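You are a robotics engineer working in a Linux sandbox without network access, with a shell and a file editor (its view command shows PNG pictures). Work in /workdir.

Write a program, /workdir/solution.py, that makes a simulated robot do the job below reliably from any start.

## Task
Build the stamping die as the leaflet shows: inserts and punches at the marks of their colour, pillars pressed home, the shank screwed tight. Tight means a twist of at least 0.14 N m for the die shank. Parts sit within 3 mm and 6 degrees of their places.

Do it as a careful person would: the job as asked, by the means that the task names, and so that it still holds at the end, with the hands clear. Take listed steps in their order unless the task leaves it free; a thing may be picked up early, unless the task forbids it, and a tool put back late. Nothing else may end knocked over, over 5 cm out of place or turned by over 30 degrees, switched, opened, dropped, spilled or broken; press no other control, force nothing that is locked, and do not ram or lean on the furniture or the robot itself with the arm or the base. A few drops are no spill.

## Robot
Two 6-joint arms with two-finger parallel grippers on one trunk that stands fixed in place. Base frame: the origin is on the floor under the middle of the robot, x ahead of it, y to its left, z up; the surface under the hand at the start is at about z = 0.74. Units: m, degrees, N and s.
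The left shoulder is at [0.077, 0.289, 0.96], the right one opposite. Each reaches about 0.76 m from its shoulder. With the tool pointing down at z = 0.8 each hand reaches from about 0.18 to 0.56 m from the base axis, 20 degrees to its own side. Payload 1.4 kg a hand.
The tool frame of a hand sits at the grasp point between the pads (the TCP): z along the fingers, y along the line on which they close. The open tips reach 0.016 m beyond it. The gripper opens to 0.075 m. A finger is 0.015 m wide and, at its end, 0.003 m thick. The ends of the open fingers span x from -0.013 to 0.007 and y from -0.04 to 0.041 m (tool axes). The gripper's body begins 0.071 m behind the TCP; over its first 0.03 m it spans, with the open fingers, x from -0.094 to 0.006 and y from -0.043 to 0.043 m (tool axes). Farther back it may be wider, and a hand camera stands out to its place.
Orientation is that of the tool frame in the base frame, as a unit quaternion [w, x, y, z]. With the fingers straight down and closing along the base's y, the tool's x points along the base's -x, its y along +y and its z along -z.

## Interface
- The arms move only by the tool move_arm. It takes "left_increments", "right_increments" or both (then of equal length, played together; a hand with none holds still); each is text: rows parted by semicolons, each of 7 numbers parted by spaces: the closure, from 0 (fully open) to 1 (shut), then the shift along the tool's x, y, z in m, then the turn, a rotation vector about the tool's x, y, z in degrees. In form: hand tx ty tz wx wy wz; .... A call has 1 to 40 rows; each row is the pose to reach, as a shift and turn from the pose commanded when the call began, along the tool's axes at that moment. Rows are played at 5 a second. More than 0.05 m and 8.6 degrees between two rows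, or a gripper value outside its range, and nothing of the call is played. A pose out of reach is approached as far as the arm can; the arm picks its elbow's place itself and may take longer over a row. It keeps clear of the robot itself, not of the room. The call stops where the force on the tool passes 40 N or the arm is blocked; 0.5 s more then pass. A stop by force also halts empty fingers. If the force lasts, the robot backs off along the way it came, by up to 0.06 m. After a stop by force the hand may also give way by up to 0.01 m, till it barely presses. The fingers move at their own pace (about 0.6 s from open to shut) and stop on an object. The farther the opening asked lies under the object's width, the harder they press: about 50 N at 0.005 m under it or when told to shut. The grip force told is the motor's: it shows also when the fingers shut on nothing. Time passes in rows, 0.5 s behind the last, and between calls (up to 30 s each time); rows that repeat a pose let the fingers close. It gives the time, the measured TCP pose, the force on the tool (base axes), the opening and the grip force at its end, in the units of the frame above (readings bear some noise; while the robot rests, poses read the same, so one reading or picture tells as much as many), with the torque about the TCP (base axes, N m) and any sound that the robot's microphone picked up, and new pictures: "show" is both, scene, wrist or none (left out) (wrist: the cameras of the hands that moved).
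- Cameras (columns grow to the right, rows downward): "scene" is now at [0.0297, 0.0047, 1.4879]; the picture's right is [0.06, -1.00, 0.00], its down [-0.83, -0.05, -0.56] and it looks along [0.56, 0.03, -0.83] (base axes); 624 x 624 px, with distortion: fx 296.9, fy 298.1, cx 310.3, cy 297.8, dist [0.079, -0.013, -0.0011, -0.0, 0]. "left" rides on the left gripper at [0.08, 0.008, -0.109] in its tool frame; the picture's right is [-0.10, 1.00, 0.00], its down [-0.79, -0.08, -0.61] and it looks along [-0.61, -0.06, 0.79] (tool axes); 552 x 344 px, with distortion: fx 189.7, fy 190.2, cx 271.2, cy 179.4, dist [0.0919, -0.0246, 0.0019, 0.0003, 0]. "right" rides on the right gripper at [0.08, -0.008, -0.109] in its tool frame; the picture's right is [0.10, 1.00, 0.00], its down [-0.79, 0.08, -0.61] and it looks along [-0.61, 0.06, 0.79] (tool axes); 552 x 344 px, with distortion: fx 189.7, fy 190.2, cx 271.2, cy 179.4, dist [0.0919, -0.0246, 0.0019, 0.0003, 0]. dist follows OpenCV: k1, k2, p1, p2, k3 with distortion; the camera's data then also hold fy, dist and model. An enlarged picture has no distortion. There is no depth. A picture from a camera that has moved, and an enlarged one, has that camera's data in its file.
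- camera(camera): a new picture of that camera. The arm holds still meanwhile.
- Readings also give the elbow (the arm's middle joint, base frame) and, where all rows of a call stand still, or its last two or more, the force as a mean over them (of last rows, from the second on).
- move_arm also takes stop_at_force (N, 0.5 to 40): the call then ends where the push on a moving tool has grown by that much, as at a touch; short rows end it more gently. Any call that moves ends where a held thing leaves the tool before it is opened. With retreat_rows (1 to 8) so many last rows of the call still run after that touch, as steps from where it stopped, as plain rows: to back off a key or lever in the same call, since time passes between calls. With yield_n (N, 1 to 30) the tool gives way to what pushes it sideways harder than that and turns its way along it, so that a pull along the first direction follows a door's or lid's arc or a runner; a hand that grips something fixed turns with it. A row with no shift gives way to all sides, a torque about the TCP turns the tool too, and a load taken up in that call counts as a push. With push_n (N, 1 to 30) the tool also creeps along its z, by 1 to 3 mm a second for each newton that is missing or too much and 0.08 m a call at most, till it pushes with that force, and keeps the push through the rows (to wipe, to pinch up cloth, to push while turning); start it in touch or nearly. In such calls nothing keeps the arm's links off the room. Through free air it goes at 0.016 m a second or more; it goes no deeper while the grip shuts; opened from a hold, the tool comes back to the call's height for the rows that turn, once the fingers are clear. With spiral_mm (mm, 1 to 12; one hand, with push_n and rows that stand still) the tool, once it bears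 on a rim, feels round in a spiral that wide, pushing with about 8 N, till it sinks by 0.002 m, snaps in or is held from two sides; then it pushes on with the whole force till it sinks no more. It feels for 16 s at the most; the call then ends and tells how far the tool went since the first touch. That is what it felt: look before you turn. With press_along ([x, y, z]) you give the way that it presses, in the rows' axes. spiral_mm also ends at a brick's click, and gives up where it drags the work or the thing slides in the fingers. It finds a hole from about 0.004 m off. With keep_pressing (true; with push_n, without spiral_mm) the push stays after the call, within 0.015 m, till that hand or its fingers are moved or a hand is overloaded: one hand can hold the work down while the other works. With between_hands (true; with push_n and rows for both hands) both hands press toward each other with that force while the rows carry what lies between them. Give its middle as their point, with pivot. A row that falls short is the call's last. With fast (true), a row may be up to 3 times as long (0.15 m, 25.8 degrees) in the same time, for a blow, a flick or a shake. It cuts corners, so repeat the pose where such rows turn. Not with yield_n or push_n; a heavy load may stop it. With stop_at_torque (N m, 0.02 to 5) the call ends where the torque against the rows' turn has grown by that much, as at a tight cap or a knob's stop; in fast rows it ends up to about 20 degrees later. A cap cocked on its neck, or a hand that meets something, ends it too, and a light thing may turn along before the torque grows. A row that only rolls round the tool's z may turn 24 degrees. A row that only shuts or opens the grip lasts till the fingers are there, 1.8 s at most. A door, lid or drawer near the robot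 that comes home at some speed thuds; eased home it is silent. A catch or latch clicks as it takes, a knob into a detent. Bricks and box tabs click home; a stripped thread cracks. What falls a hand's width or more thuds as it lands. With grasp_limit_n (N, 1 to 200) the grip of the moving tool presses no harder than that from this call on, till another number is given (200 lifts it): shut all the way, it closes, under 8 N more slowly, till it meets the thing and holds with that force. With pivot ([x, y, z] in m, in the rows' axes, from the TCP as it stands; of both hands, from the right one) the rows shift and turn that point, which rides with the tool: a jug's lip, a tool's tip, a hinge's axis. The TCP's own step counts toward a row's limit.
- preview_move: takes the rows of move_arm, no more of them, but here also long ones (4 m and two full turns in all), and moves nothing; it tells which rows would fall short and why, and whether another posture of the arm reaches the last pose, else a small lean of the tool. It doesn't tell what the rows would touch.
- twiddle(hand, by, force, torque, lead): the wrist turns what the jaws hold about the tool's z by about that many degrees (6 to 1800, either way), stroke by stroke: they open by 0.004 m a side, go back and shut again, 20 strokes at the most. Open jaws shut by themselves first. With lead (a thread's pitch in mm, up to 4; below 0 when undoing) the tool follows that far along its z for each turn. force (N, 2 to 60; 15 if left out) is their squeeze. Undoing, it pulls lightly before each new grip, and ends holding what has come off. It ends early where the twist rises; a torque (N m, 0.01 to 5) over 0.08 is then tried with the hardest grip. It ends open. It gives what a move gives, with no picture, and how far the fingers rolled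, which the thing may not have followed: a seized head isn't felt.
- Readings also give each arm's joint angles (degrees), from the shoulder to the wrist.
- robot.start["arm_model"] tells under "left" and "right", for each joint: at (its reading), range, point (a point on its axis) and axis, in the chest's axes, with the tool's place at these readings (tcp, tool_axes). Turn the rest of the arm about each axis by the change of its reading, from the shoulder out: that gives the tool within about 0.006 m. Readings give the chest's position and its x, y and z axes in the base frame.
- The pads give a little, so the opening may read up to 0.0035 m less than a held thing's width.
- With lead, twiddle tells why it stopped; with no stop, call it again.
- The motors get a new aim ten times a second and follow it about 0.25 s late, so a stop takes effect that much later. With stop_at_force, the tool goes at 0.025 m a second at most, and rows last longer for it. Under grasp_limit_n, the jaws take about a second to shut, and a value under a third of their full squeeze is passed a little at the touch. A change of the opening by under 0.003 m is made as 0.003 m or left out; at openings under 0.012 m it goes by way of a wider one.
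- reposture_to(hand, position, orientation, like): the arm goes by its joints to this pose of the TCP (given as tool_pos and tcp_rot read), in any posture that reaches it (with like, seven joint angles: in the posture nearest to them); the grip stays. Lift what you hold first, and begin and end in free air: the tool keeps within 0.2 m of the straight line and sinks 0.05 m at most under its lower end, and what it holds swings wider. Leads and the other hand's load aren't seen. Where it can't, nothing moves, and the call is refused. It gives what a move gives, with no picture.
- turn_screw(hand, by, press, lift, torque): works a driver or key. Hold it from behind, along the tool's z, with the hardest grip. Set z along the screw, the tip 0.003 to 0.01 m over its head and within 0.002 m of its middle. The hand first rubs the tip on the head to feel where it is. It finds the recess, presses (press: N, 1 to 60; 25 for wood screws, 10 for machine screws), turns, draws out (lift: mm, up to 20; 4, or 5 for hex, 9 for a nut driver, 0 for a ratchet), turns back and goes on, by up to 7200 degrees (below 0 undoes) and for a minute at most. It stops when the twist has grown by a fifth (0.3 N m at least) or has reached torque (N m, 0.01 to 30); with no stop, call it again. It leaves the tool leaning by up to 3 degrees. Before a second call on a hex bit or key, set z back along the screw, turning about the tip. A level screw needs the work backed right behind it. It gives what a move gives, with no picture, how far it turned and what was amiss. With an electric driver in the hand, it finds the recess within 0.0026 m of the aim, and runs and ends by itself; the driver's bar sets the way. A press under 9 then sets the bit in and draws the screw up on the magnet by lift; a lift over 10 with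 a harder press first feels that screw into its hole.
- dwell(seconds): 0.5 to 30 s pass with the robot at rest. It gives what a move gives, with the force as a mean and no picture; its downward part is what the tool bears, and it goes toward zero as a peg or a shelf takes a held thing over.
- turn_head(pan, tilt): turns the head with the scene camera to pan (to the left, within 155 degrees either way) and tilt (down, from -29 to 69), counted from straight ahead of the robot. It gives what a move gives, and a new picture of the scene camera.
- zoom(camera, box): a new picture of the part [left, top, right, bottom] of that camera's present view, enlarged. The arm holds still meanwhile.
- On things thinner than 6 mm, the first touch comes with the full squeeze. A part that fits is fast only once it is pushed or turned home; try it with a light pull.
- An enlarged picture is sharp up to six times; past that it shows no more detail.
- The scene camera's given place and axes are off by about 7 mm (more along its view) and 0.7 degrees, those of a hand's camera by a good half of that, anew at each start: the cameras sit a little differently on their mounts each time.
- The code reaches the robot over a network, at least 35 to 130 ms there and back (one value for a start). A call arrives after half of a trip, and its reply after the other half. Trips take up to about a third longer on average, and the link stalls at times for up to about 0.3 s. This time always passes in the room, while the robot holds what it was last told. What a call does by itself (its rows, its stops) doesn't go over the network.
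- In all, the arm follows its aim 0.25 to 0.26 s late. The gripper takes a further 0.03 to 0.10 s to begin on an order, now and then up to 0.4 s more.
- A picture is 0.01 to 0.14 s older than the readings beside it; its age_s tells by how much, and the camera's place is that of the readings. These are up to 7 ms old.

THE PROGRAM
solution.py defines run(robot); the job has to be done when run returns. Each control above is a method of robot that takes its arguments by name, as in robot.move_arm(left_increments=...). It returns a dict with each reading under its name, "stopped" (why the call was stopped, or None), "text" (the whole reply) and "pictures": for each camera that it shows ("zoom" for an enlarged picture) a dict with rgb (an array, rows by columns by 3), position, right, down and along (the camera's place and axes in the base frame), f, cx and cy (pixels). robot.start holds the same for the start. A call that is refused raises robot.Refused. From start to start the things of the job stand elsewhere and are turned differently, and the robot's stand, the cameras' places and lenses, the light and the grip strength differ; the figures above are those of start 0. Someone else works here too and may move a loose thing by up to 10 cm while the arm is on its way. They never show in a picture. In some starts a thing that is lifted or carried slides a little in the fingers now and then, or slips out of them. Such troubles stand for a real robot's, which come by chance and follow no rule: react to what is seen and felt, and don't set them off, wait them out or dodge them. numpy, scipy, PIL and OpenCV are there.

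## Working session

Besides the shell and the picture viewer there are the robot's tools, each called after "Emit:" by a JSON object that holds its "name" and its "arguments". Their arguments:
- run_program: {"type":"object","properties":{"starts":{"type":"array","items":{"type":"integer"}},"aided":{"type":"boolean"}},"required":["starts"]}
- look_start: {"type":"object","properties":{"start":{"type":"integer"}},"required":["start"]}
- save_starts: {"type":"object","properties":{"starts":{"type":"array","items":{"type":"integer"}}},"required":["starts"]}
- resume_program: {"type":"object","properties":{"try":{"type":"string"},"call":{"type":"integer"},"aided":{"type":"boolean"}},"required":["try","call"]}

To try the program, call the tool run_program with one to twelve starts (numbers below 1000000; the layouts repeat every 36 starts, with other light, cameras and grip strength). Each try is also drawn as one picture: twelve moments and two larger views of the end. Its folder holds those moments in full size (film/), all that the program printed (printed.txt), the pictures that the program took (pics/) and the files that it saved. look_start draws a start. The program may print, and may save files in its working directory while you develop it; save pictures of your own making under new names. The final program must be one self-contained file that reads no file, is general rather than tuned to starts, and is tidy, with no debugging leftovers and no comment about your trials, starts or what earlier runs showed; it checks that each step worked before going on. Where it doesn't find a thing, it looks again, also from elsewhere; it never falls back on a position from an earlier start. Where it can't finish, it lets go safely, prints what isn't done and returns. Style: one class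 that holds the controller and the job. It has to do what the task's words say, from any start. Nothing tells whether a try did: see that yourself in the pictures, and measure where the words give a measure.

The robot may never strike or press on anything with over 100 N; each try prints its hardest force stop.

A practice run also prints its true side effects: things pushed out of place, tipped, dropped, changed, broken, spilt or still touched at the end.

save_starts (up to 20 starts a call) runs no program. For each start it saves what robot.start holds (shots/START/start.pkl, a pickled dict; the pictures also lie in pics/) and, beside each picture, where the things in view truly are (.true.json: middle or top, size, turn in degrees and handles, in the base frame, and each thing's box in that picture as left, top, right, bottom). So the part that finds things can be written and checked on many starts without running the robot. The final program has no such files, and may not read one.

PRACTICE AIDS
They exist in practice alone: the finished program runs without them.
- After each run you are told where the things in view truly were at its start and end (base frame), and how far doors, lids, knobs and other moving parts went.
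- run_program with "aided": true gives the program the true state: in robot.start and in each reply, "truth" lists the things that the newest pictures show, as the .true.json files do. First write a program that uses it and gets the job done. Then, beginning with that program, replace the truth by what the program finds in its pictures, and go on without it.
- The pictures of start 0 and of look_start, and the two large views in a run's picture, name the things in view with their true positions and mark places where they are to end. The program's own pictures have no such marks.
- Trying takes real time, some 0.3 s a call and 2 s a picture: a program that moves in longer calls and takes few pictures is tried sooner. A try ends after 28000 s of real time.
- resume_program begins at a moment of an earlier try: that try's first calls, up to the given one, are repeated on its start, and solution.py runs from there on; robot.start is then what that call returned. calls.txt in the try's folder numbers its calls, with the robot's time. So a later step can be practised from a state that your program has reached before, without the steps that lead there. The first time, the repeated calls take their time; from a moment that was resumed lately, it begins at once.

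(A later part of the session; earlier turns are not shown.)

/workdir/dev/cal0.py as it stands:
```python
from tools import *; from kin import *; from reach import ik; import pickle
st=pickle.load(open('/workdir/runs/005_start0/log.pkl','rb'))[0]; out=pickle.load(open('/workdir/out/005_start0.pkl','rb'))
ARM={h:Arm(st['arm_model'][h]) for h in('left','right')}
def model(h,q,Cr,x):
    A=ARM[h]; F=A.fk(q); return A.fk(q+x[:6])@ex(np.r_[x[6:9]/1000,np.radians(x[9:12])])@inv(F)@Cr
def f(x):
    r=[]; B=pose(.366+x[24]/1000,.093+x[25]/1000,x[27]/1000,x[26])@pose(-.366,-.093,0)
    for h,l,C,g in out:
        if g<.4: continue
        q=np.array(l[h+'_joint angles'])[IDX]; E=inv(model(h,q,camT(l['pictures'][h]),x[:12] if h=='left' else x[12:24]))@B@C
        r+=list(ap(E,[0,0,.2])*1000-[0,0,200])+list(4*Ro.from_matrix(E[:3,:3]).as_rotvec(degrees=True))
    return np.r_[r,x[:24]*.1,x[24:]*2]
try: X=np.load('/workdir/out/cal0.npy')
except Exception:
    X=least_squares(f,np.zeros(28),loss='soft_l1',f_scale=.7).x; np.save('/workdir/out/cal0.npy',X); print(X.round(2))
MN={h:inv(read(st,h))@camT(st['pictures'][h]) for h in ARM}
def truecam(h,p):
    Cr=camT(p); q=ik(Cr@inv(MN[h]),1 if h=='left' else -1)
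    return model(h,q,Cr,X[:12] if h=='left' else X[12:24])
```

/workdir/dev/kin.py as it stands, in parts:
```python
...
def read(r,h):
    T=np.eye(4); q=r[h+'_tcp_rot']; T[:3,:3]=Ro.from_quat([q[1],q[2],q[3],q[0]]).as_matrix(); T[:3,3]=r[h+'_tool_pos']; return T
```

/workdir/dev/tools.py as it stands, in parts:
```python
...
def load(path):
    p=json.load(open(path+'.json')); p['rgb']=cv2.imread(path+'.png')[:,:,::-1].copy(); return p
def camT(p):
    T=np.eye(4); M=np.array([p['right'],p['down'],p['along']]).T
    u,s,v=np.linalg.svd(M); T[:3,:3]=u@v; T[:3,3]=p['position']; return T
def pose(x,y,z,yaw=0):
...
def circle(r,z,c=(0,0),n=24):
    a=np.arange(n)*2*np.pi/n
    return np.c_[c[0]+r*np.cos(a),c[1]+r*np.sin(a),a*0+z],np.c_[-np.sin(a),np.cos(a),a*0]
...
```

View /workdir/out/m1.png

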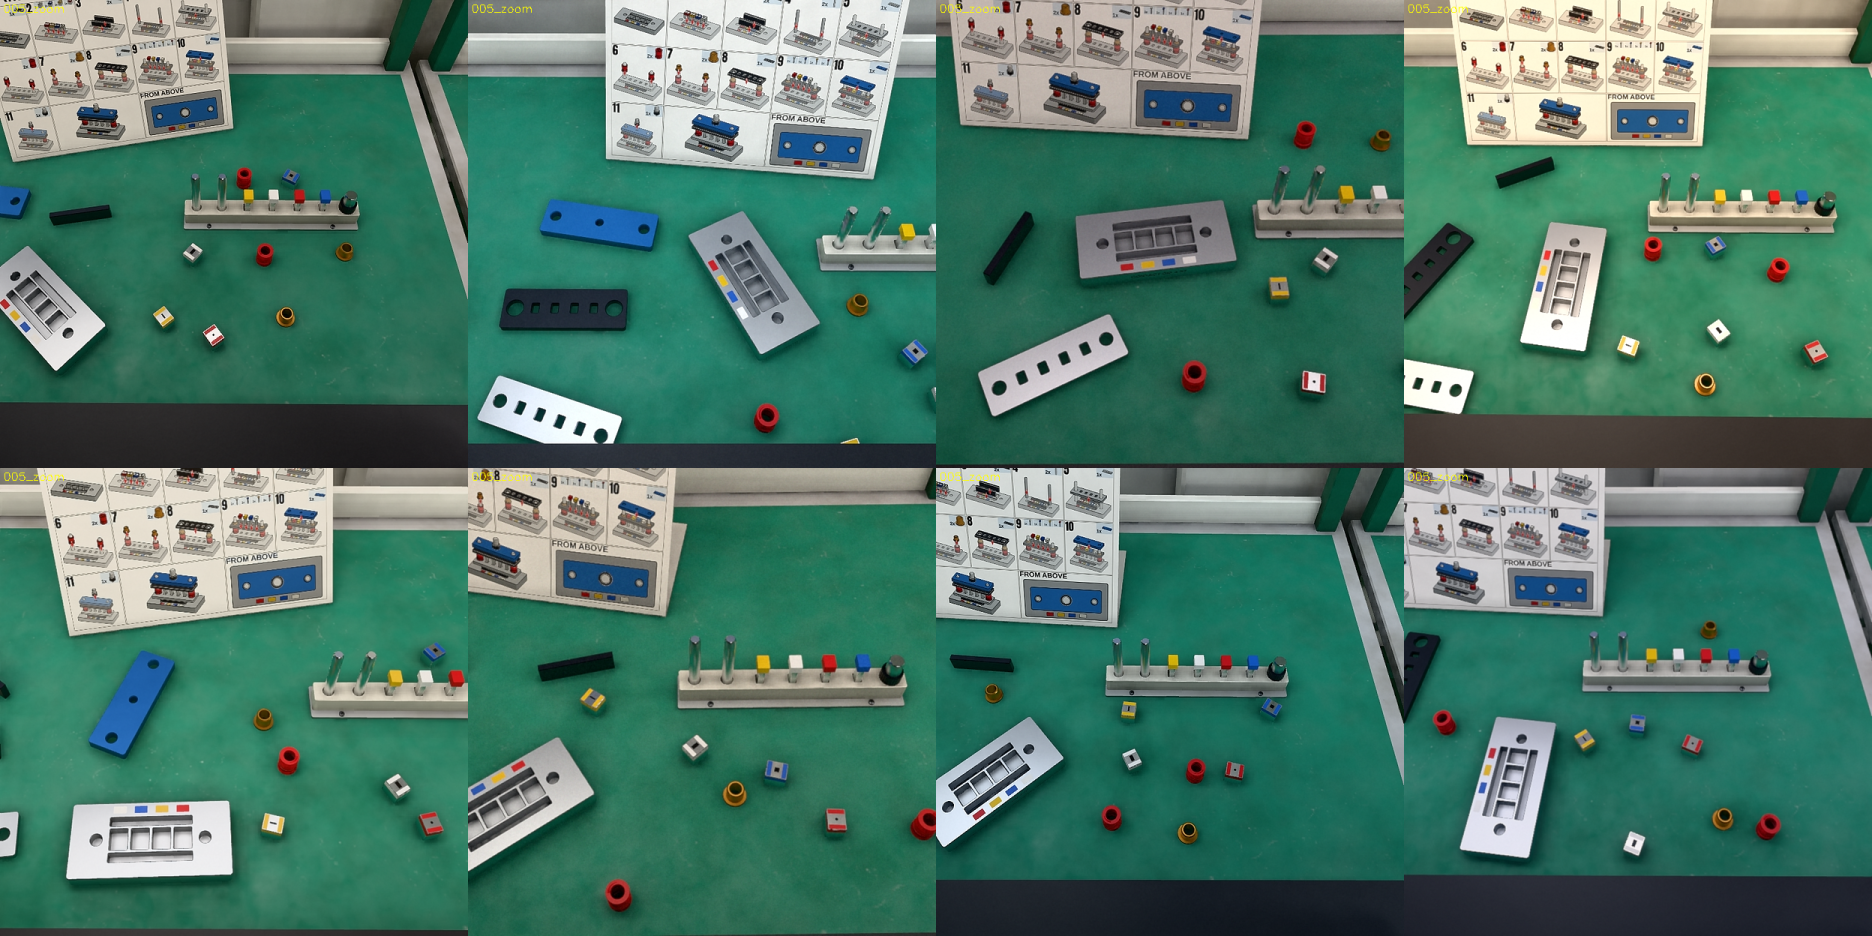

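```bash
mkdir -p /workdir/src; cd /workdir/src; cat > a_geometry.py <<'E'
"""Builds the stamping die shown on the leaflet. Lengths are in mm, angles in degrees, forces in N."""

import itertools
from types import SimpleNamespace as Record

import cv2
import numpy as np
from scipy.optimize import least_squares
from scipy.spatial import ConvexHull
from scipy.spatial.transform import Rotation

inv = np.linalg.inv
norm = np.linalg.norm
TABLE = 740.0
UP = np.array([0.0, 0.0, 1.0])


# ---------------------------------------------------------------- poses (4 x 4, or stacks of them)

def motion(vector):
    """The pose made of a shift and a rotation vector."""
    vector = np.asarray(vector, float)
    flat = vector.reshape(-1, 6)
    pose = np.tile(np.eye(4), (len(flat), 1, 1))
    pose[:, :3, :3] = Rotation.from_rotvec(np.radians(flat[:, 3:])).as_matrix()
    pose[:, :3, 3] = flat[:, :3]
    return pose.reshape(vector.shape[:-1] + (4, 4))


def vector_of(pose):
    """The inverse of motion."""
    spin = Rotation.from_matrix(pose[..., :3, :3].reshape(-1, 3, 3)).as_rotvec()
    return np.concatenate([pose[..., :3, 3], np.degrees(spin).reshape(pose.shape[:-2] + (3,))], -1)


def at(x=0.0, y=0.0, z=0.0, roll=0.0, pitch=0.0, yaw=0.0):
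    """A shift and a turn about one of the axes."""
    return motion(np.stack(np.broadcast_arrays(x, y, z, roll, pitch, yaw), -1))


def carry(pose, points):
    return np.asarray(points, float) @ np.swapaxes(pose[..., :3, :3], -1, -2) + pose[..., None, :3, 3]


def heading(pose):
    return np.degrees(np.arctan2(pose[1, 0], pose[0, 0]))


def unit(vectors):
    return vectors / np.maximum(norm(vectors, axis=-1, keepdims=True), 1e-9)


# ---------------------------------------------------------------- arm kinematics

SHOULDERS = {"left": np.array([60.0, 300.0, 960.0]), "right": np.array([60.0, -300.0, 960.0])}
JOINT_LOW = np.array([-140, -84, 24, -84, -80, -113])
JOINT_HIGH = np.array([140, 114, 170, 84, 80, 113])
JOINT_AXES = (2, 1, 1, 1, 0, 2)
LINKS = np.array([[0, 0, 0], [20, 0, 0], [0, 0, 264], [-60, 0, 245], [0, 0, 74], [0, 0, 0], [44, 0, 166.3]])


def frames(hand, joints):
    """The frames of the six joints and, last, of the tool."""
    joints = np.asarray(joints, float)
    chain = [at(*SHOULDERS[hand])]
    for index, axis in enumerate(JOINT_AXES):
        step = np.zeros(joints.shape)
        step[..., :3], step[..., 3 + axis] = LINKS[index], joints[..., index]
        chain.append(chain[-1] @ motion(step))
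    return chain[1:] + [chain[-1] @ at(*LINKS[-1])]


def forward(hand, joints):
    return frames(hand, joints)[-1]


def inverse(hand, pose):
    """Joint angles for tool poses, elbow up; NaN where the arm is too short."""
    across, along = pose[..., :3, 0], pose[..., :3, 2]
    wrist = pose[..., :3, 3] - pose[..., :3, :3] @ LINKS[-1] - SHOULDERS[hand]
    swing = np.arctan2(wrist[..., 1], wrist[..., 0])
    outward = np.stack([np.cos(swing), np.sin(swing), 0 * swing], -1)
    pitch = np.arctan2((along * outward).sum(-1), -along[..., 2])
    radius = np.hypot(wrist[..., 0], wrist[..., 1]) - LINKS[1, 0] - LINKS[4, 2] * np.sin(pitch)
    height = wrist[..., 2] + LINKS[4, 2] * np.cos(pitch)
    upper, fore, span = LINKS[2, 2], norm(LINKS[3]), np.hypot(radius, height)
    with np.errstate(invalid="ignore"):
        lift = np.arctan2(radius, height) - np.arccos((upper**2 + span**2 - fore**2) / (2 * upper * span))
        elbow = np.arccos((span**2 - upper**2 - fore**2) / (2 * upper * fore)) - np.arctan2(*LINKS[3, ::2])
        lean = -np.arcsin((along * np.cross(UP, outward)).sum(-1))
    back = -outward * np.cos(pitch)[..., None] - UP * np.sin(pitch)[..., None]
    roll = np.arctan2((np.cross(back, across) * along).sum(-1), (back * across).sum(-1))
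    return np.degrees(np.stack([swing, lift, elbow, np.pi - pitch - lift - elbow, lean, roll], -1))


def slack(joints):
    """The distance to the nearest joint limit; negative beyond it or out of reach."""
    return np.nan_to_num(np.minimum(joints - JOINT_LOW, JOINT_HIGH - joints).min(-1), nan=-99)


def jacobian(hand, joints):
    """Shift of the tool (mm) and its turn (rad) for each radian of each joint."""
    chain = frames(hand, joints)
    axes = np.stack([frame[..., :3, axis] for frame, axis in zip(chain, JOINT_AXES)], -2)
    arms = np.stack([chain[-1][..., :3, 3] - frame[..., :3, 3] for frame in chain[:-1]], -2)
    return np.concatenate([np.cross(axes, arms), axes], -1)


def pointing(yaw, tilt):
    """Fingers down, closing across the heading yaw, and leaning forward by tilt."""
    return at(yaw=yaw) @ at(pitch=180 - np.asarray(tilt, float))


E
cat > b_shapes.py <<'E'
# ---------------------------------------------------------------- shapes
# A shape has convex solids (to hide things and to collide with), edges (point, direction)
# and spots of known colour (point, normal, colour). Its origin is the middle of its underside.

COLOURS = ("table", "red", "yellow", "blue", "grey", "black", "bronze")


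def outline(length, width, radius, z=0.0, centre=(0, 0)):
    """The corners of a rounded rectangle; a circle where the radius is half the width."""
    arc = np.radians(np.linspace(0, 90, 9 if radius > 4.5 else 3))
    quarters = [np.c_[sx * (length / 2 - radius) + radius * np.cos(arc + k * np.pi / 2),
                      sy * (width / 2 - radius) + radius * np.sin(arc + k * np.pi / 2), 0 * arc]
                for k, (sx, sy) in enumerate([(1, 1), (-1, 1), (-1, -1), (1, -1)])]
    return np.vstack(quarters) + [*centre, z]


def trace(corners, step):
    """Points and directions at even steps round a closed polygon."""
    sides = np.roll(corners, -1, 0) - corners
    ends = np.cumsum(norm(sides, axis=1))
    count = max(int(ends[-1] / step), 8)
    way = (np.arange(count) + 0.5) * ends[-1] / count
    side = np.searchsorted(ends, way)
    directions = unit(sides[side])
    return np.c_[corners[side] + sides[side] - directions * (ends[side] - way)[:, None], directions]


def solid(corners, crisp=True):
    """A convex body; its silhouette is a usable edge if it is crisp."""
    planes = np.unique(ConvexHull(corners).equations.round(3), axis=0)
    if len(planes) > 18:
        angles = np.arange(16) * np.pi / 8
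        normals = np.vstack([np.c_[np.cos(angles), np.sin(angles), 0 * angles], UP, -UP])
        planes = np.c_[normals, -(corners @ normals.T).max(0)]
    return Record(solids=[Record(corners=corners, planes=planes, crisp=crisp)])


def rim(length, width, radius, z, centre=(0, 0)):
    return Record(edges=[trace(outline(length, width, radius, z, centre), 1.0 + length / 60)])


def spots(colour, length, width, radius, z, centre=(0, 0), facing=0):
    """A ring of spots on a level face, or on one that faces outward (1) or inward (-1)."""
    ring = trace(outline(length, width, radius, z, centre), (length + width) / 12 + 1)
    normals = facing * np.cross(ring[:, 3:], UP) if facing else np.tile(UP, (len(ring), 1))
    return Record(spots=[np.c_[ring[:, :3], normals, np.full(len(ring), COLOURS.index(colour))]])


def join(*pieces):
    return Record(**{key: [item for piece in pieces for item in getattr(piece, key, [])]
                     for key in ("solids", "edges", "spots")})


def block(length, width, radius, low, high, top=None, side=None, bevel=0.0, centre=(0, 0), crisp=True):
    """An upright prism with the colours of its top and sides; bare metal sides have none."""
    face = (length - 2 * bevel, width - 2 * bevel, max(radius - bevel, 0))
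    corners = [outline(*face, high, centre)] + [outline(length, width, radius, z, centre) for z in (low, high - bevel)]
    inset = min(width / 10, 2.5)
    pieces = [solid(np.vstack(corners), crisp)]
    if top:
        pieces.append(spots(top, face[0] - 2 * inset, face[1] - 2 * inset, max(face[2] - inset, 0), high, centre))
    if side:
        pieces += [spots(side, length, width, radius, low + (high - low) * share, centre, 1) for share in (0.25, 0.75)]
    return join(*pieces)


def patch(colour, length, width, z, centre):
    return join(rim(length, width, 0.8, z, centre), spots(colour, length * 0.7, width * 0.4, 0, z, centre))


def halo(length, width, radius, high, gap=3.0):
    """The table that shows round a thing: beyond its top and before its foot."""
    ring = (length + 2 * gap, width + 2 * gap, radius + gap)
    return join(spots("table", *ring, high, facing=-1), spots("table", *ring, 0, facing=1))


STATIONS = (-39, -13, 13, 39)
MARKS = ("red", "yellow", "blue", "grey")
POSTS = (-66, 66)
SLOTS = (-22.1, 22.1)
RACK_PLACES = (-126, -84, -42, 0, 42, 84, 126)


def plate(colour, thickness, mouth, openings, side=None):
    return join(block(166, 56, 4, 0, thickness, colour, side, crisp=bool(side)), rim(165.4, 55.4, 4, thickness),
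                *[rim(mouth, mouth, mouth / 2, thickness, (x, 0)) for x in POSTS], *openings, halo(166, 56, 4, thickness))


def insert(colour):
    return join(block(21, 25, 1.5, 0, 19, crisp=False), block(21, 25, 1.5, 19, 25, side=colour, bevel=0.6),
                *[patch(colour, 18, 5.6, 25, (0, y)) for y in (-8.4, 8.4)], halo(21, 25, 1.5, 25))


def punch(colour):
    return join(block(9, 13, 1, 0, 55), block(15, 19, 1, 55, 67, colour, colour), rim(14.6, 18.6, 1, 67))


def fingers(opening):
    """Both fingers in the tool's frame, each as a thin tip and a thick root."""
    levels = [(16, -5, 6, 2.5), (1, -15.5, 7.3, 5), (-47, -48, 11, 19), (-68, -62, 12.5, 25)]
    return join(*[solid(np.array([[x, side * (opening / 2 + y), z] for z, back, front, thickness in piece
                                  for x in (back, front) for y in (0, thickness)]))
                  for side in (-1, 1) for piece in (levels[:2], levels[1:])])


PUNCH_SLOTS = [rim(11.3, 15.3, 1.2, 10, (x, 0)) for x in STATIONS]
SHAPES = {
    "shoe": join(block(196, 92, 4, 0, 24, "grey", crisp=False), rim(195.3, 91.2, 4, 24), halo(196, 92, 4, 24),
                 *[rim(23, 27.2, 2, 24, (x, 0)) for x in STATIONS],
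                 *[rim(102.2, 12.3, 2, 24, (0, y)) for y in SLOTS],
                 *[rim(15.8, 15.8, 7.9, 24, (x, 0)) for x in POSTS],
                 *[patch(colour, 15.8, 8.9, 24, (x, -37.1)) for x, colour in zip(STATIONS, MARKS)]),
    "rack": join(block(290, 30, 2, 3, 28, "grey", "grey"), block(290, 50, 2, 0, 3, "grey"), halo(290, 50, 2, 3)),
    "leaflet": join(),
    "guide": join(block(100, 10, 0.5, 0, 28, "black", "black"), halo(100, 10, 0, 28)),
    "pillar": join(block(14, 14, 7, 0, 113, bevel=2), rim(10, 10, 5, 113)),
    "stripper": plate("grey", 10, 17, PUNCH_SLOTS),
    "holder": plate("black", 10, 23.5, PUNCH_SLOTS, "black"),
    "top plate": plate("blue", 15, 17, [rim(13, 13, 6.5, 15)], "blue"),
    "spring": join(block(26, 26, 13, 0, 32, "red", "red"), rim(26, 26, 13, 32), rim(16, 16, 8, 32), halo(26, 26, 13, 32)),
    "bush": join(block(28, 28, 14, 0, 4, "bronze"), block(20, 20, 10, 4, 22, "bronze", bevel=1), rim(14.6, 14.6, 7.3, 22),
                 halo(28, 28, 14, 4)),
    "shank": join(block(10, 10, 5, 0, 12), block(25, 25, 12.5, 12, 27, side="black"), block(18, 18, 9, 27, 49, bevel=2),
                  rim(14, 14, 7, 49)),
    **{colour + " insert": insert(colour) for colour in MARKS},
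    **{colour + " punch": punch(colour) for colour in MARKS},
}


E
cat > c_vision.py <<'E'
# ---------------------------------------------------------------- vision
# A view has a picture, the camera's pose and its pinhole figures. A body is (shape, pose).

def project(view, points):
    local = (points - view.pose[:3, 3]) @ view.pose[:3, :3]
    return view.centre + view.focal * local[..., :2] / np.maximum(local[..., 2:], 1.0)


def inside(view, pixels, border=0):
    return ((pixels >= border) & (pixels <= np.array(view.rgb.shape[1::-1]) - 1 - border)).all(-1)


def read_maps(view, maps, layers, pixels):
    columns, rows = np.moveaxis((pixels + 0.5).astype(np.int32), -1, 0)
    return maps[layers, rows.clip(0, view.rgb.shape[0] - 1), columns.clip(0, view.rgb.shape[1] - 1)]


def colour_maps(rgb):
    """How much each pixel looks like each of COLOURS, from 0 to 1."""
    image = cv2.GaussianBlur(rgb.astype(np.float32), (0, 0), 0.7)
    hue, saturation, value = cv2.split(cv2.cvtColor(image, cv2.COLOR_RGB2HSV))

    def above(values, low, high):
        return np.clip((values - low) / (high - low), 0, 1)

    def tint(middle, width):
        return above(np.abs((hue - middle + 180) % 360 - 180), width + 8, width) * above(saturation, 0.28, 0.42)

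    green = image[..., 1][(tint(160, 22) > 0.5) & (value > 50)]
    level = np.median(green) if green.size > 0.05 * hue.size else 110.0
    lit = above(value / level, 0.42, 0.58)
    return np.stack([tint(160, 24) * above(value / level, 0.3, 0.45), tint(357, 14) * above(value, 25, 45),
                     tint(50, 8) * above(value / level, 0.7, 1.0), tint(214, 16) * lit,
                     above(saturation, 0.36, 0.22) * lit, 1 - lit, tint(45, 25) * above(value, 15, 30)])


def edge_maps(rgb, blur):
    """Edge strength for eight directions of the edge's normal."""
    image = cv2.GaussianBlur(rgb.astype(np.float32), (0, 0), 1.0)
    dx, dy = (cv2.Sobel(image, cv2.CV_32F, *order, scale=1 / 8) for order in ((1, 0), (0, 1)))
    maps = [np.tanh(norm(dx * float(np.cos(angle)) + dy * float(np.sin(angle)), axis=2) / 10)
            for angle in np.arange(8) * np.pi / 8]
    return np.stack([cv2.GaussianBlur(np.maximum(maps[k] - 0.7 * maps[k - 4], 0), (0, 0), blur) for k in range(8)])


def hidden(points, eye, bodies, margin):
    """Which points lie behind one of the bodies, grown by the margin."""
    blocked = np.zeros(len(points), bool)
    for shape, pose in bodies:
        local = carry(inv(pose), np.vstack([points, eye]))
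        for piece in shape.solids:
            heights = local @ piece.planes[:, :3].T + piece.planes[:, 3] - margin
            start, rise = heights[:-1], heights[-1] - heights[:-1]
            crossing = -start / np.where(np.abs(rise) < 1e-9, 1e-9, rise)
            entry = np.where(rise <= -1e-9, crossing, 0).max(1, initial=0)
            blocked |= entry < np.where(rise > -1e-9, crossing, 1).min(1, initial=1)
    return blocked


def cover(view, bodies, grow=2):
    """The pixels that the bodies take up."""
    mask = np.zeros(view.rgb.shape[:2], np.uint8)
    for shape, pose in bodies:
        for piece in shape.solids:
            pixels = project(view, carry(pose, piece.corners)).clip(-9999, 9999)
            cv2.fillConvexPoly(mask, cv2.convexHull(pixels.round().astype(np.int32)), 1)
    return cv2.dilate(mask, np.ones((2 * grow + 1,) * 2, np.uint8)) > 0


def visible_edges(view, bodies, others):
    """Points and directions of the bodies' rims and silhouettes that the view shows."""
    found = []
    for shape, pose in bodies:
        edges = list(shape.edges)
        for piece in shape.solids:
            if piece.crisp:
                pixels = project(view, carry(pose, piece.corners)).astype(np.float32)
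                hull = piece.corners[cv2.convexHull(pixels, returnPoints=False)[:, 0]]
                edges.append(trace(hull, 1.0 + np.ptp(hull, axis=0).max() / 60))
        found += [np.c_[carry(pose, edge[:, :3]), edge[:, 3:] @ pose[:3, :3].T] for edge in edges]
    edges = np.vstack(found)
    edges = edges[inside(view, project(view, edges[:, :3]), 4)]
    eye = view.pose[:3, 3]
    return edges[~hidden(edges[:, :3], eye, bodies, -0.45) & ~hidden(edges[:, :3], eye, others, 0.8)]


def linearise(view, edges, pivot):
    """The edges' pixels and normals, and how the pixels follow a small motion about the pivot."""
    pixels = project(view, edges[:, :3])
    normals = unit(project(view, edges[:, :3] + 0.1 * edges[:, 3:]) - pixels)[:, ::-1] * [-1, 1]
    moved = project(view, carry(pivot @ motion(0.01 * np.eye(6)) @ inv(pivot), edges[:, :3]))
    return pixels, normals, (moved - pixels) / 0.01


def nearest_edges(image, pixels, normals, width):
    """The offset along each normal to the most likely edge, and that edge's strength."""
    offsets = np.linspace(-2.5, 2.5, 41) * width
    along = normals[:, None, ::-1] * [-1, 1]

    def profile(shift):
        grid = pixels[:, None] + (offsets + shift)[:, None] * normals[:, None]
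        return sum(cv2.remap(image, (grid + k * along).astype(np.float32), None, cv2.INTER_LINEAR,
                             borderMode=cv2.BORDER_REPLICATE) for k in (-1, 0, 1)) / 3

    slope = norm(profile(1) - profile(-1), axis=2) / 2
    before, middle, after = slope[:, :-2], slope[:, 1:-1], slope[:, 2:]
    peaks = np.tanh(middle / 10) * ((middle >= before) & (middle > after))
    best = np.arange(len(pixels)), (peaks * np.exp(-0.5 * (offsets[1:-1] / width) ** 2)).argmax(1)
    bend = np.maximum(2 * middle - before - after, 1e-6)[best]
    between = np.clip(0.5 * (after - before)[best] / bend, -0.5, 0.5)
    return offsets[1:-1][best[1]] + between * (offsets[1] - offsets[0]), peaks[best]


def align(view, bodies, others, pivot, spread):
    """Moves the bodies as one, about the pivot and within the spread, onto the picture's edges.

    Gives that move, the share of their edges that the picture bears out, and the information gained.
    """
    spread = np.asarray(spread, float)
    best = Record(move=np.eye(4), support=0.0, merit=-np.inf, information=np.zeros((6, 6)))
    edges = visible_edges(view, bodies, others)
    if len(edges) < 12:
        return best
    scale = view.focal / np.median(norm(edges[:, :3] - view.pose[:3, 3], axis=1))
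    image = cv2.GaussianBlur(view.rgb.astype(np.float32), (0, 0), 0.7)
    pixels, normals, slopes = linearise(view, edges[::len(edges) // 250 + 1], pivot)
    layers = np.round(np.arctan2(normals[:, 1], normals[:, 0]) * 8 / np.pi).astype(int) % 8
    maps = edge_maps(view.rgb, max(0.45 * scale, 1.0))
    random = np.random.default_rng(0)
    guesses = random.normal(size=(2400, 6))
    for step in (0.25, 0.1, 0):
        scores = read_maps(view, maps, layers, pixels + np.tensordot(guesses * spread, slopes, 1)).mean(1)
        guesses = guesses[np.argsort(-scores * np.exp(-0.01 * (guesses**2).sum(1)))[:40]]
        if step:
            guesses = np.repeat(guesses, 25, 0) + step * random.normal(size=(1000, 6))
    noise = np.hypot(0.4, 0.15 * scale)
    for state in (guesses[0] * spread, np.zeros(6)):
        for count, width in enumerate(np.array([4, 3, 2.2, 1.6, 1.6, 1.6]) * noise):
            move = pivot @ motion(state) @ inv(pivot)
            if count in (0, 3):
                edges = visible_edges(view, [(shape, move @ pose) for shape, pose in bodies], others)
                rest = np.c_[carry(inv(move), edges[:, :3]), edges[:, 3:] @ move[:3, :3]]
            if len(rest) < 12:
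                break
            edges = np.c_[carry(move, rest[:, :3]), rest[:, 3:] @ move[:3, :3].T]
            pixels, normals, slopes = linearise(view, edges, move @ pivot)
            slopes = (slopes * normals).sum(2).T
            offsets, strength = nearest_edges(image, pixels, normals, width)
            change = np.zeros(6)
            for _ in range(3):
                weights = strength / (1 + ((offsets - slopes @ change) / (0.6 * width)) ** 2) ** 2
                weights *= min(1.0, 8 / np.sqrt(len(edges)) / 2.5) / noise**2
                information = slopes.T * weights @ slopes
                change = np.linalg.solve(information + np.diag(spread**-2),
                                         slopes.T @ (weights * offsets) - state / spread**2)
            state = vector_of(motion(state) @ motion(change))
        else:
            support = np.mean(strength * np.exp(-0.5 * ((offsets - slopes @ change) / (1.5 * noise)) ** 2))
            merit = support - 0.004 * np.sum((state / spread) ** 2)
            if merit > best.merit:
                best = Record(move=pivot @ motion(state) @ inv(pivot), support=support, merit=merit,
                              information=information)
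    return best


def likeness(view, maps, shape, poses):
    """How well the colours in the picture suit the shape at each pose, from 0 to 1."""
    marks = np.vstack(shape.spots)
    points = carry(poses, marks[:, :3])
    normals = marks[:, 3:6] @ np.swapaxes(poses[..., :3, :3], -1, -2)
    facing = (normals * (view.pose[:3, 3] - points)).sum(-1) > 0
    pixels, colours = project(view, points), marks[:, 6].astype(int)
    values = np.where(inside(view, pixels), read_maps(view, maps, colours, pixels), 0.4)
    groups = (colours[:, None] == np.unique(colours)).astype(float)
    shares = ((values * facing) @ groups + 0.25) / (facing @ groups + 0.5)
    return np.exp(np.log(shares).mean(-1))


def masked_maps(view, others):
    """Colour maps that say nothing either way where other things are."""
    return np.where(cover(view, others), np.float32(0.4), view.colours)


def search(view, maps, shape, rest, low, high):
    """Likely poses, best first, of a shape that lies on the table between two corners."""
    marks = np.vstack(shape.spots)
    own = marks[marks[:, 6] > 0]
    size = np.ptp(carry(rest, own[:, :3]), axis=0)[:2]
    step = max(size.min() / 4, 4.0)
    places = np.stack(np.meshgrid(*[np.arange(a, b, step) for a, b in zip(low, high)]), -1).reshape(-1, 2)
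    middle = project(view, np.c_[places, np.full(len(places), TABLE + carry(rest, own[:, :3])[:, 2].mean())])
    reach = int(step * view.focal / norm(view.pose[:3, 3] - [*places.mean(0), TABLE])) + 1
    near = cv2.blur(maps[np.bincount(own[:, 6].astype(int)).argmax()], (4 * reach, 4 * reach))
    places = places[inside(view, middle) & (read_maps(view, (near > 0.12)[None], 0, middle))]
    if not len(places):
        return []
    spread = np.array([step, step, 15.0])
    states = np.vstack([np.c_[places, np.full(len(places), yaw)] for yaw in range(0, 360, 15)])
    random = np.random.default_rng(0)

    def lying(states):
        return at(states[:, 0], states[:, 1], TABLE, yaw=states[:, 2]) @ rest

    def rate(states):
        return np.concatenate([likeness(view, maps, shape, lying(states[k:k + 2000])) for k in range(0, len(states), 2000)])

    scores, seeds = rate(states), []
    while len(seeds) < 12 and scores.max() > 0.1:
        seeds.append(states[scores.argmax()])
        scores[(np.abs(states - seeds[-1]) < 2.5 * spread).all(1)] = 0
    if not seeds:
        return []
    seeds = np.array(seeds)
    for share in (0.6, 0.4, 0.25, 0.15, 0.08):
        trials = seeds[:, None] + share * spread * np.vstack([np.zeros(3), random.normal(size=(59, 3))])
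        scores = rate(trials.reshape(-1, 3)).reshape(len(seeds), -1)
        seeds = trials[np.arange(len(seeds)), scores.argmax(1)]
    order = np.argsort(-scores.max(1))
    return list(zip(scores.max(1)[order], lying(seeds[order])))


E
cat > /workdir/dev/lib.py <<'E'
"""dev: load the src pieces into one namespace + drawing helpers"""
import glob,json,pickle,time,sys
exec(compile(''.join(open(f).read() for f in sorted(glob.glob('/workdir/src/[a-z]_*.py'))),'/workdir/out/all.py','exec'))
open('/workdir/out/all.py','w').write(''.join(open(f).read() for f in sorted(glob.glob('/workdir/src/[a-z]_*.py'))))
np.set_printoptions(precision=2,suppress=True,linewidth=190)
def loadview(path,pose=None):
    p=json.load(open(path+'.json')); rgb=cv2.imread(path+'.png')[:,:,::-1].copy()
    T=np.eye(4); u,s,v=np.linalg.svd(np.array([p['right'],p['down'],p['along']]).T); T[:3,:3]=u@v; T[:3,3]=np.array(p['position'])*1000
    return Record(rgb=rgb,pose=T if pose is None else pose,focal=p['f'],centre=np.array([p['cx'],p['cy']]),colours=colour_maps(rgb),raw=p)
def draw(view,bodies,others=(),im=None,col=(255,0,255),k=2):
    if im is None: im=cv2.resize(view.rgb,None,fx=k,fy=k,interpolation=cv2.INTER_CUBIC)
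    try: e=visible_edges(view,bodies,list(others))
    except ValueError: return im
    for u,v in (project(view,e[:,:3])+.5)*k-.5: cv2.circle(im,(int(round(u*4)),int(round(v*4))),4,col,-1,cv2.LINE_AA,2)
    return im
def crop(im,view,bodies,k=2,m=25):
    P=np.vstack([project(view,carry(p,s.corners)) for sh,p in bodies for s in sh.solids])*k
    a=np.maximum(P.min(0)-m,0).astype(int); b=(P.max(0)+m).astype(int); return im[a[1]:b[1],a[0]:b[0]]
def sheet(ims,cols,name='m',scale=1):
    h=max(i.shape[0] for i in ims); w=max(i.shape[1] for i in ims)
    M=np.zeros((h*((len(ims)+cols-1)//cols),w*cols,3),np.uint8)
    for k,i in enumerate(ims): M[k//cols*h:k//cols*h+i.shape[0],k%cols*w:k%cols*w+i.shape[1]]=i
    if scale!=1: M=cv2.resize(M,None,fx=scale,fy=scale,interpolation=cv2.INTER_AREA)
    cv2.imwrite(f'/workdir/out/{name}.png',np.ascontiguousarray(M[:,:,::-1]))
def label(im,t):
    im=np.ascontiguousarray(im); cv2.putText(im,t,(4,18),0,.55,(255,255,0),1,cv2.LINE_AA); return im
E
cd /workdir/dev; cat > t1.py <<'E'
from lib import *
import cal0
for h in('left','right'):
    q=np.array([20,30,80,50,20,40.]); print(inverse(h,forward(h,q)))
d=pickle.load(open('/workdir/shots/0/start.pkl','rb'))
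def tv(n):
    v=loadview(f'/workdir/runs/006_start0/pics/{n:03d}_zoom'); h='right' if n<62 else 'left'
    C=cal0.truecam(h,v.raw); C[:3,3]*=1000; v.pose=C; return v
if __name__=='__main__':
  ims=[]
  for n,k in((25,'red insert'),(30,'grey insert'),(34,'spring'),(38,'bush'),(66,'stripper'),(70,'holder'),(74,'top plate'),(79,'guide'),(83,'shoe')):
    v=tv(n); t=time.time(); ray=v.pose[:3,:3]@[*((np.array([276,173])-v.centre)/v.focal),1]; c=v.pose[:3,3]+ray*(755-v.pose[2,3])/ray[2]
    L=search(v,v.colours,SHAPES[k],np.eye(4),c[:2]-60,c[:2]+60); t1=time.time()-t
    P=L[0][1]; r=align(v,[(SHAPES[k],P)],[],P,[2,2,1.2,.4,.4,4]); Q=r.move@P
    print(k,[round(l[0],2) for l in L[:6]],vector_of(P),vector_of(Q),round(r.support,2),round(t1,2),round(time.time()-t-t1,2))
    ims.append(draw(v,[(SHAPES[k],Q)]))
  sheet(ims,3,scale=.6)
E
python3 t1.py
```

```text
[20. 30. 80. 50. 20. 40.]
[20. 30. 80. 50. 20. 40.]
red insert [np.float64(0.92), np.float64(0.92), np.float64(0.74), np.float64(0.72), np.float64(0.7), np.float64(0.67)] [ 338.27 -253.75  740.      0.      0.    -52.51] [ 337.4  -253.76  741.64    0.01   -0.12  -50.68] 0.65 0.06 0.09
grey insert [np.float64(0.96), np.float64(0.96), np.float64(0.96), np.float64(0.96), np.float64(0.86), np.float64(0.84)] [ 349.51 -133.46  740.     -0.     -0.   -128.47] [ 347.63 -135.06  741.01    0.18   -0.07 -119.11] 0.6 0.04 0.06
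spring [np.float64(0.93), np.float64(0.93), np.float64(0.92), np.float64(0.91), np.float64(0.91), np.float64(0.91)] [ 404.   -100.66  740.      0.      0.    173.19] [405.82 -99.8  738.49  -0.15   0.5  173.24] 0.8 0.03 0.07
bush [np.float64(0.88), np.float64(0.88), np.float64(0.88), np.float64(0.88), np.float64(0.88), np.float64(0.88)] [426.02 -45.   740.     0.     0.     2.93] [424.82 -44.98 739.15  -0.    -0.13   2.83] 0.57 0.03 0.06
stripper [np.float64(0.99), np.float64(0.99), np.float64(0.83), np.float64(0.83), np.float64(0.77), np.float64(0.77)] [300.84 340.53 740.     0.     0.    94.28] [300.18 341.11 739.14   0.51  -0.31  95.16] 0.92 0.04 0.08
holder [np.float64(0.91), np.float64(0.91), np.float64(0.86), np.float64(0.86), np.float64(0.69), np.float64(0.69)] [407.28 288.28 740.    -0.    -0.   -96.3 ] [406.79 286.85 739.57  -0.11   0.36 -96.78] 0.66 0.05 0.09
top plate [np.float64(0.86), np.float64(0.86), np.float64(0.74), np.float64(0.74), np.float64(0.7), np.float64(0.7)] [594.49 275.07 740.     0.     0.    71.53] [594.44 275.38 739.24   0.09  -0.11  72.1 ] 0.7 0.05 0.07
guide [np.float64(0.99), np.float64(0.99), np.float64(0.98), np.float64(0.93), np.float64(0.91), np.float64(0.9)] [590.47 126.97 740.     0.     0.    45.33] [592.04 126.31 739.65   0.02  -0.02  45.65] 0.71 0.14 0.05
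shoe [np.float64(0.49), np.float64(0.47), np.float64(0.46), np.float64(0.46), np.float64(0.44), np.float64(0.43)] [359.19 151.36 740.     0.     0.   -55.31] [357.7  149.06 740.59  -0.04  -0.04 -57.94] 0.24 0.05 0.08
```

View /workdir/out/m.png

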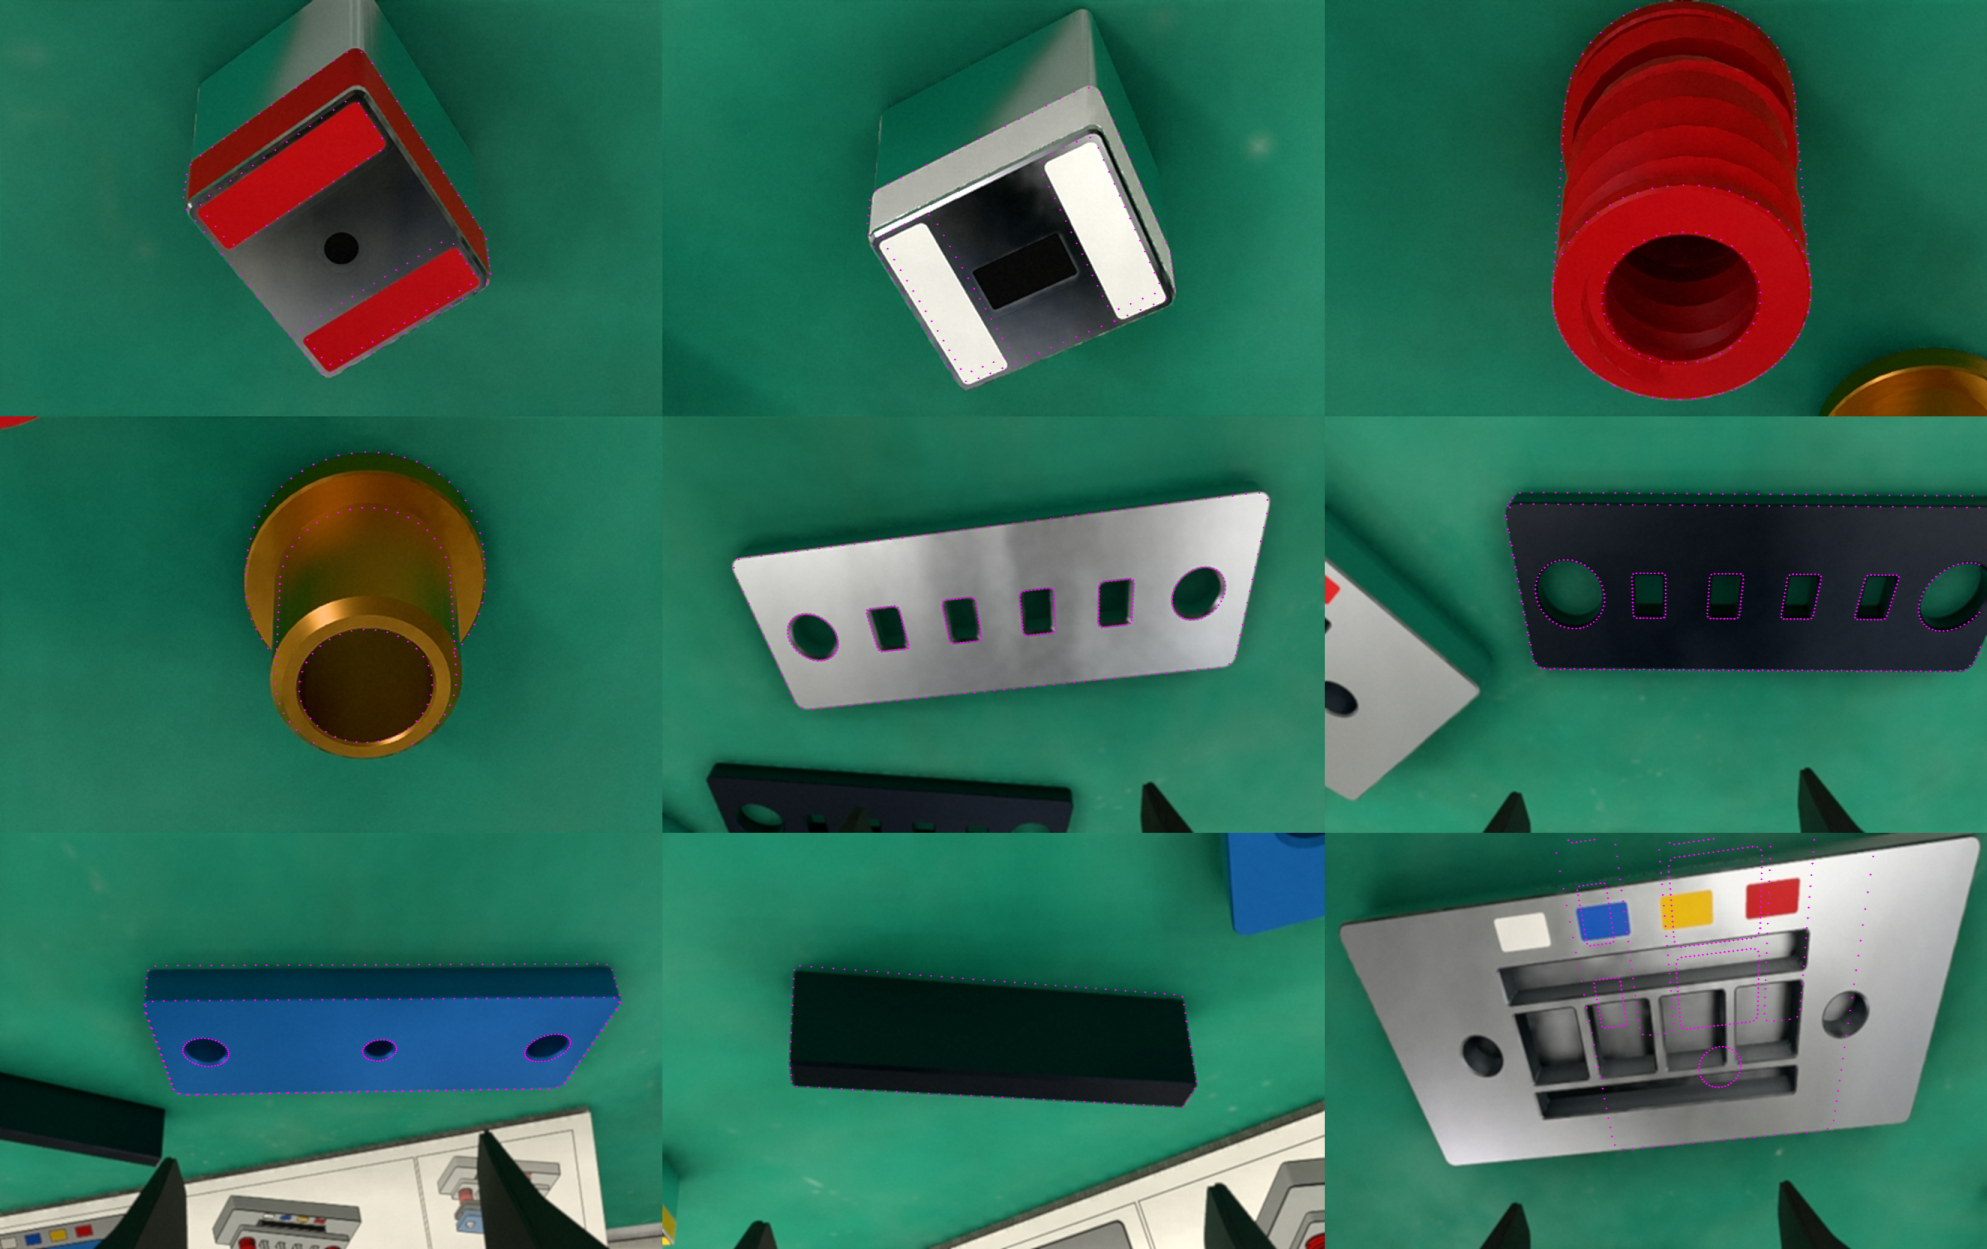

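```bash
cd /workdir/dev; cat > tune.py <<'E'
from lib import *
from scipy.spatial import cKDTree
import lib
def dense(view,shape,pose,others=()):
    old=lib.trace; 
    return visible_edges(view,[(shape,pose)],list(others))
def tune(build,par,items,sig=None,widths=(.9,.6,.45,.3,.25,.25),prior=1.0):
    """items: (view,pose,spread[,others]); build(par,i)->shape"""
    names=list(par); x0=np.array([par[n] for n in names],float); x=x0.copy(); S=np.zeros((len(items),6))
    for w in widths:
        M=[]
        for i,it in enumerate(items):
            v,P=it[:2]; Q=P@motion(S[i]); e=visible_edges(v,[(build(dict(zip(names,x)),i),Q)],it[3] if len(it)>3 else [])
            sc=v.focal/np.median(norm(e[:,:3]-v.pose[:3,3],axis=1)); px,n,_=linearise(v,e,Q)
            o,s=nearest_edges(cv2.GaussianBlur(v.rgb.astype(np.float32),(0,0),.7),px,n,max(w*sc,.7)); ok=s>.45; M.append(((px+o[:,None]*n)[ok],n[ok],sc))
        def f(y):
            p=dict(zip(names,y[:len(names)])); r=[(y[:len(names)]-x0)*.05/prior]
            for i,it in enumerate(items):
                v,P=it[:2]; s=y[len(names)+6*i:][:6]; Q=P@motion(s); e=visible_edges(v,[(build(p,i),Q)],[])
                px,n,_=linearise(v,e,Q); q,nq,sc=M[i]
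                N2=lambda n:np.c_[n[:,0]**2-n[:,1]**2,2*n[:,0]*n[:,1]]*sc*1.5
                k=cKDTree(np.c_[px,N2(n)]).query(np.c_[q,N2(nq)])[1]
                d=((q-px[k])*n[k]).sum(1)*np.sign((n[k]*nq).sum(1))/sc; r+=[np.arctan(d/w*2)*w/2,s/np.array(it[2])*.3]
            return np.concatenate(r)
        y=np.r_[x,S.ravel()]
        for _ in range(2):
            r0=f(y); J=np.array([(f(y+d)-f(y-d))/.1 for d in np.eye(len(y))*.05]).T; J[np.abs(J)>4]=0
            y=y-np.linalg.solve(J.T@J+.02*np.eye(len(y)),J.T@r0)
        x=y[:len(names)]; S=y[len(names):].reshape(-1,6)
    p={n:round(float(a),2) for n,a in zip(names,x)}; print(p,'mad',np.median(abs(f(y))).round(3)); print(S)
    return p,[it[1]@motion(s) for it,s in zip(items,S)]
E
cat > t2.py <<'E'
from tune import *; from t1 import tv
sp=[3,3,.6,.25,.25,4]; ims=[]
def show(b,p,items,Q): 
    for i,(it,q) in enumerate(zip(items,Q)): ims.append(draw(it[0],[(b(p,i),q)]))
b=lambda p,i:join(block(21,25,p['r'],0,p['z0'],crisp=False),block(21+p['g'],25+p['g'],p['r'],p['z0'],p['z1']),*[rim(p['l'],p['w'],.8,25,(0,y*p['y'])) for y in(-1,1)])
it=[(tv(25),at(337.4,-253.76,741,yaw=-50.7),sp),(tv(30),at(347.6,-135.06,741,yaw=-119.1),sp)]
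p,Q=tune(b,dict(r=1.5,z0=19,z1=24.3,g=0,l=18.6,w=5.2,y=9.1),it); show(b,p,it,Q)
b=lambda p,i:join(block(28,28,14,0,p['f']),block(p['d'],p['d'],p['d']/2,p['f'],22,bevel=p['b']),rim(p['i'],p['i'],p['i']/2,22),rim(28,28,14,p['f']),rim(p['d']-2*p['b'],p['d']-2*p['b'],p['d']/2-p['b'],22))
it=[(tv(38),at(424.8,-45,739.5),sp)]
p,Q=tune(b,dict(f=4,d=21,b=1.5,i=15),it); show(b,p,it,Q)
b=lambda p,i:join(block(p['d'],p['d'],p['d']/2,0,32),rim(p['d'],p['d'],p['d']/2,32),rim(p['i'],p['i'],p['i']/2,32))
it=[(tv(34),at(405.8,-99.8,739),sp)]
p,Q=tune(b,dict(d=26,i=16),it); show(b,p,it,Q)
b=lambda p,i:plate('blue',p['t'],p['m'],[rim(p['c'],p['c'],p['c']/2,p['t'])],'blue')
it=[(tv(74),at(594.4,275.4,739.5,yaw=72.1),sp)]
p,Q=tune(b,dict(t=15,m=17,c=13),it); show(b,p,it,Q)
b=lambda p,i:join(block(p['l'],p['w'],.5,0,p['h']))
it=[(tv(79),at(592,126.3,739.6,yaw=45.65),sp)]
p,Q=tune(b,dict(l=100,w=10,h=28),it); show(b,p,it,Q)
sheet(ims,3,scale=.6)
E
time python3 t2.py
```

```text
[20. 30. 80. 50. 20. 40.]
[20. 30. 80. 50. 20. 40.]
{'r': 1.75, 'z0': 18.51, 'z1': 24.22, 'g': 0.17, 'l': 18.98, 'w': 5.66, 'y': 9.04} mad 0.075
[[ 0.35  0.49 -0.18  0.01  0.03  0.3 ]
 [-0.2   0.09  0.16 -0.11 -0.07  0.19]]
{'f': 3.39, 'd': 20.93, 'b': 1.22, 'i': 15.35} mad 0.035
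[[-0.26 -0.21  0.36 -0.23 -0.09 -1.62]]
{'d': 25.84, 'i': 15.33} mad 0.033
[[-0.24 -0.15 -0.04 -0.2  -0.14  0.01]]
{'t': 13.71, 'm': 16.86, 'c': 12.75} mad 0.087
[[-0.   -0.21  0.91  0.01 -0.22  0.14]]
{'l': 100.08, 'w': 10.17, 'h': 27.84} mad 0.047
[[ 0.06 -0.22  0.01  0.01 -0.02  0.  ]]
real	0m4.154s
user	0m4.232s
sys	0m0.112s
```

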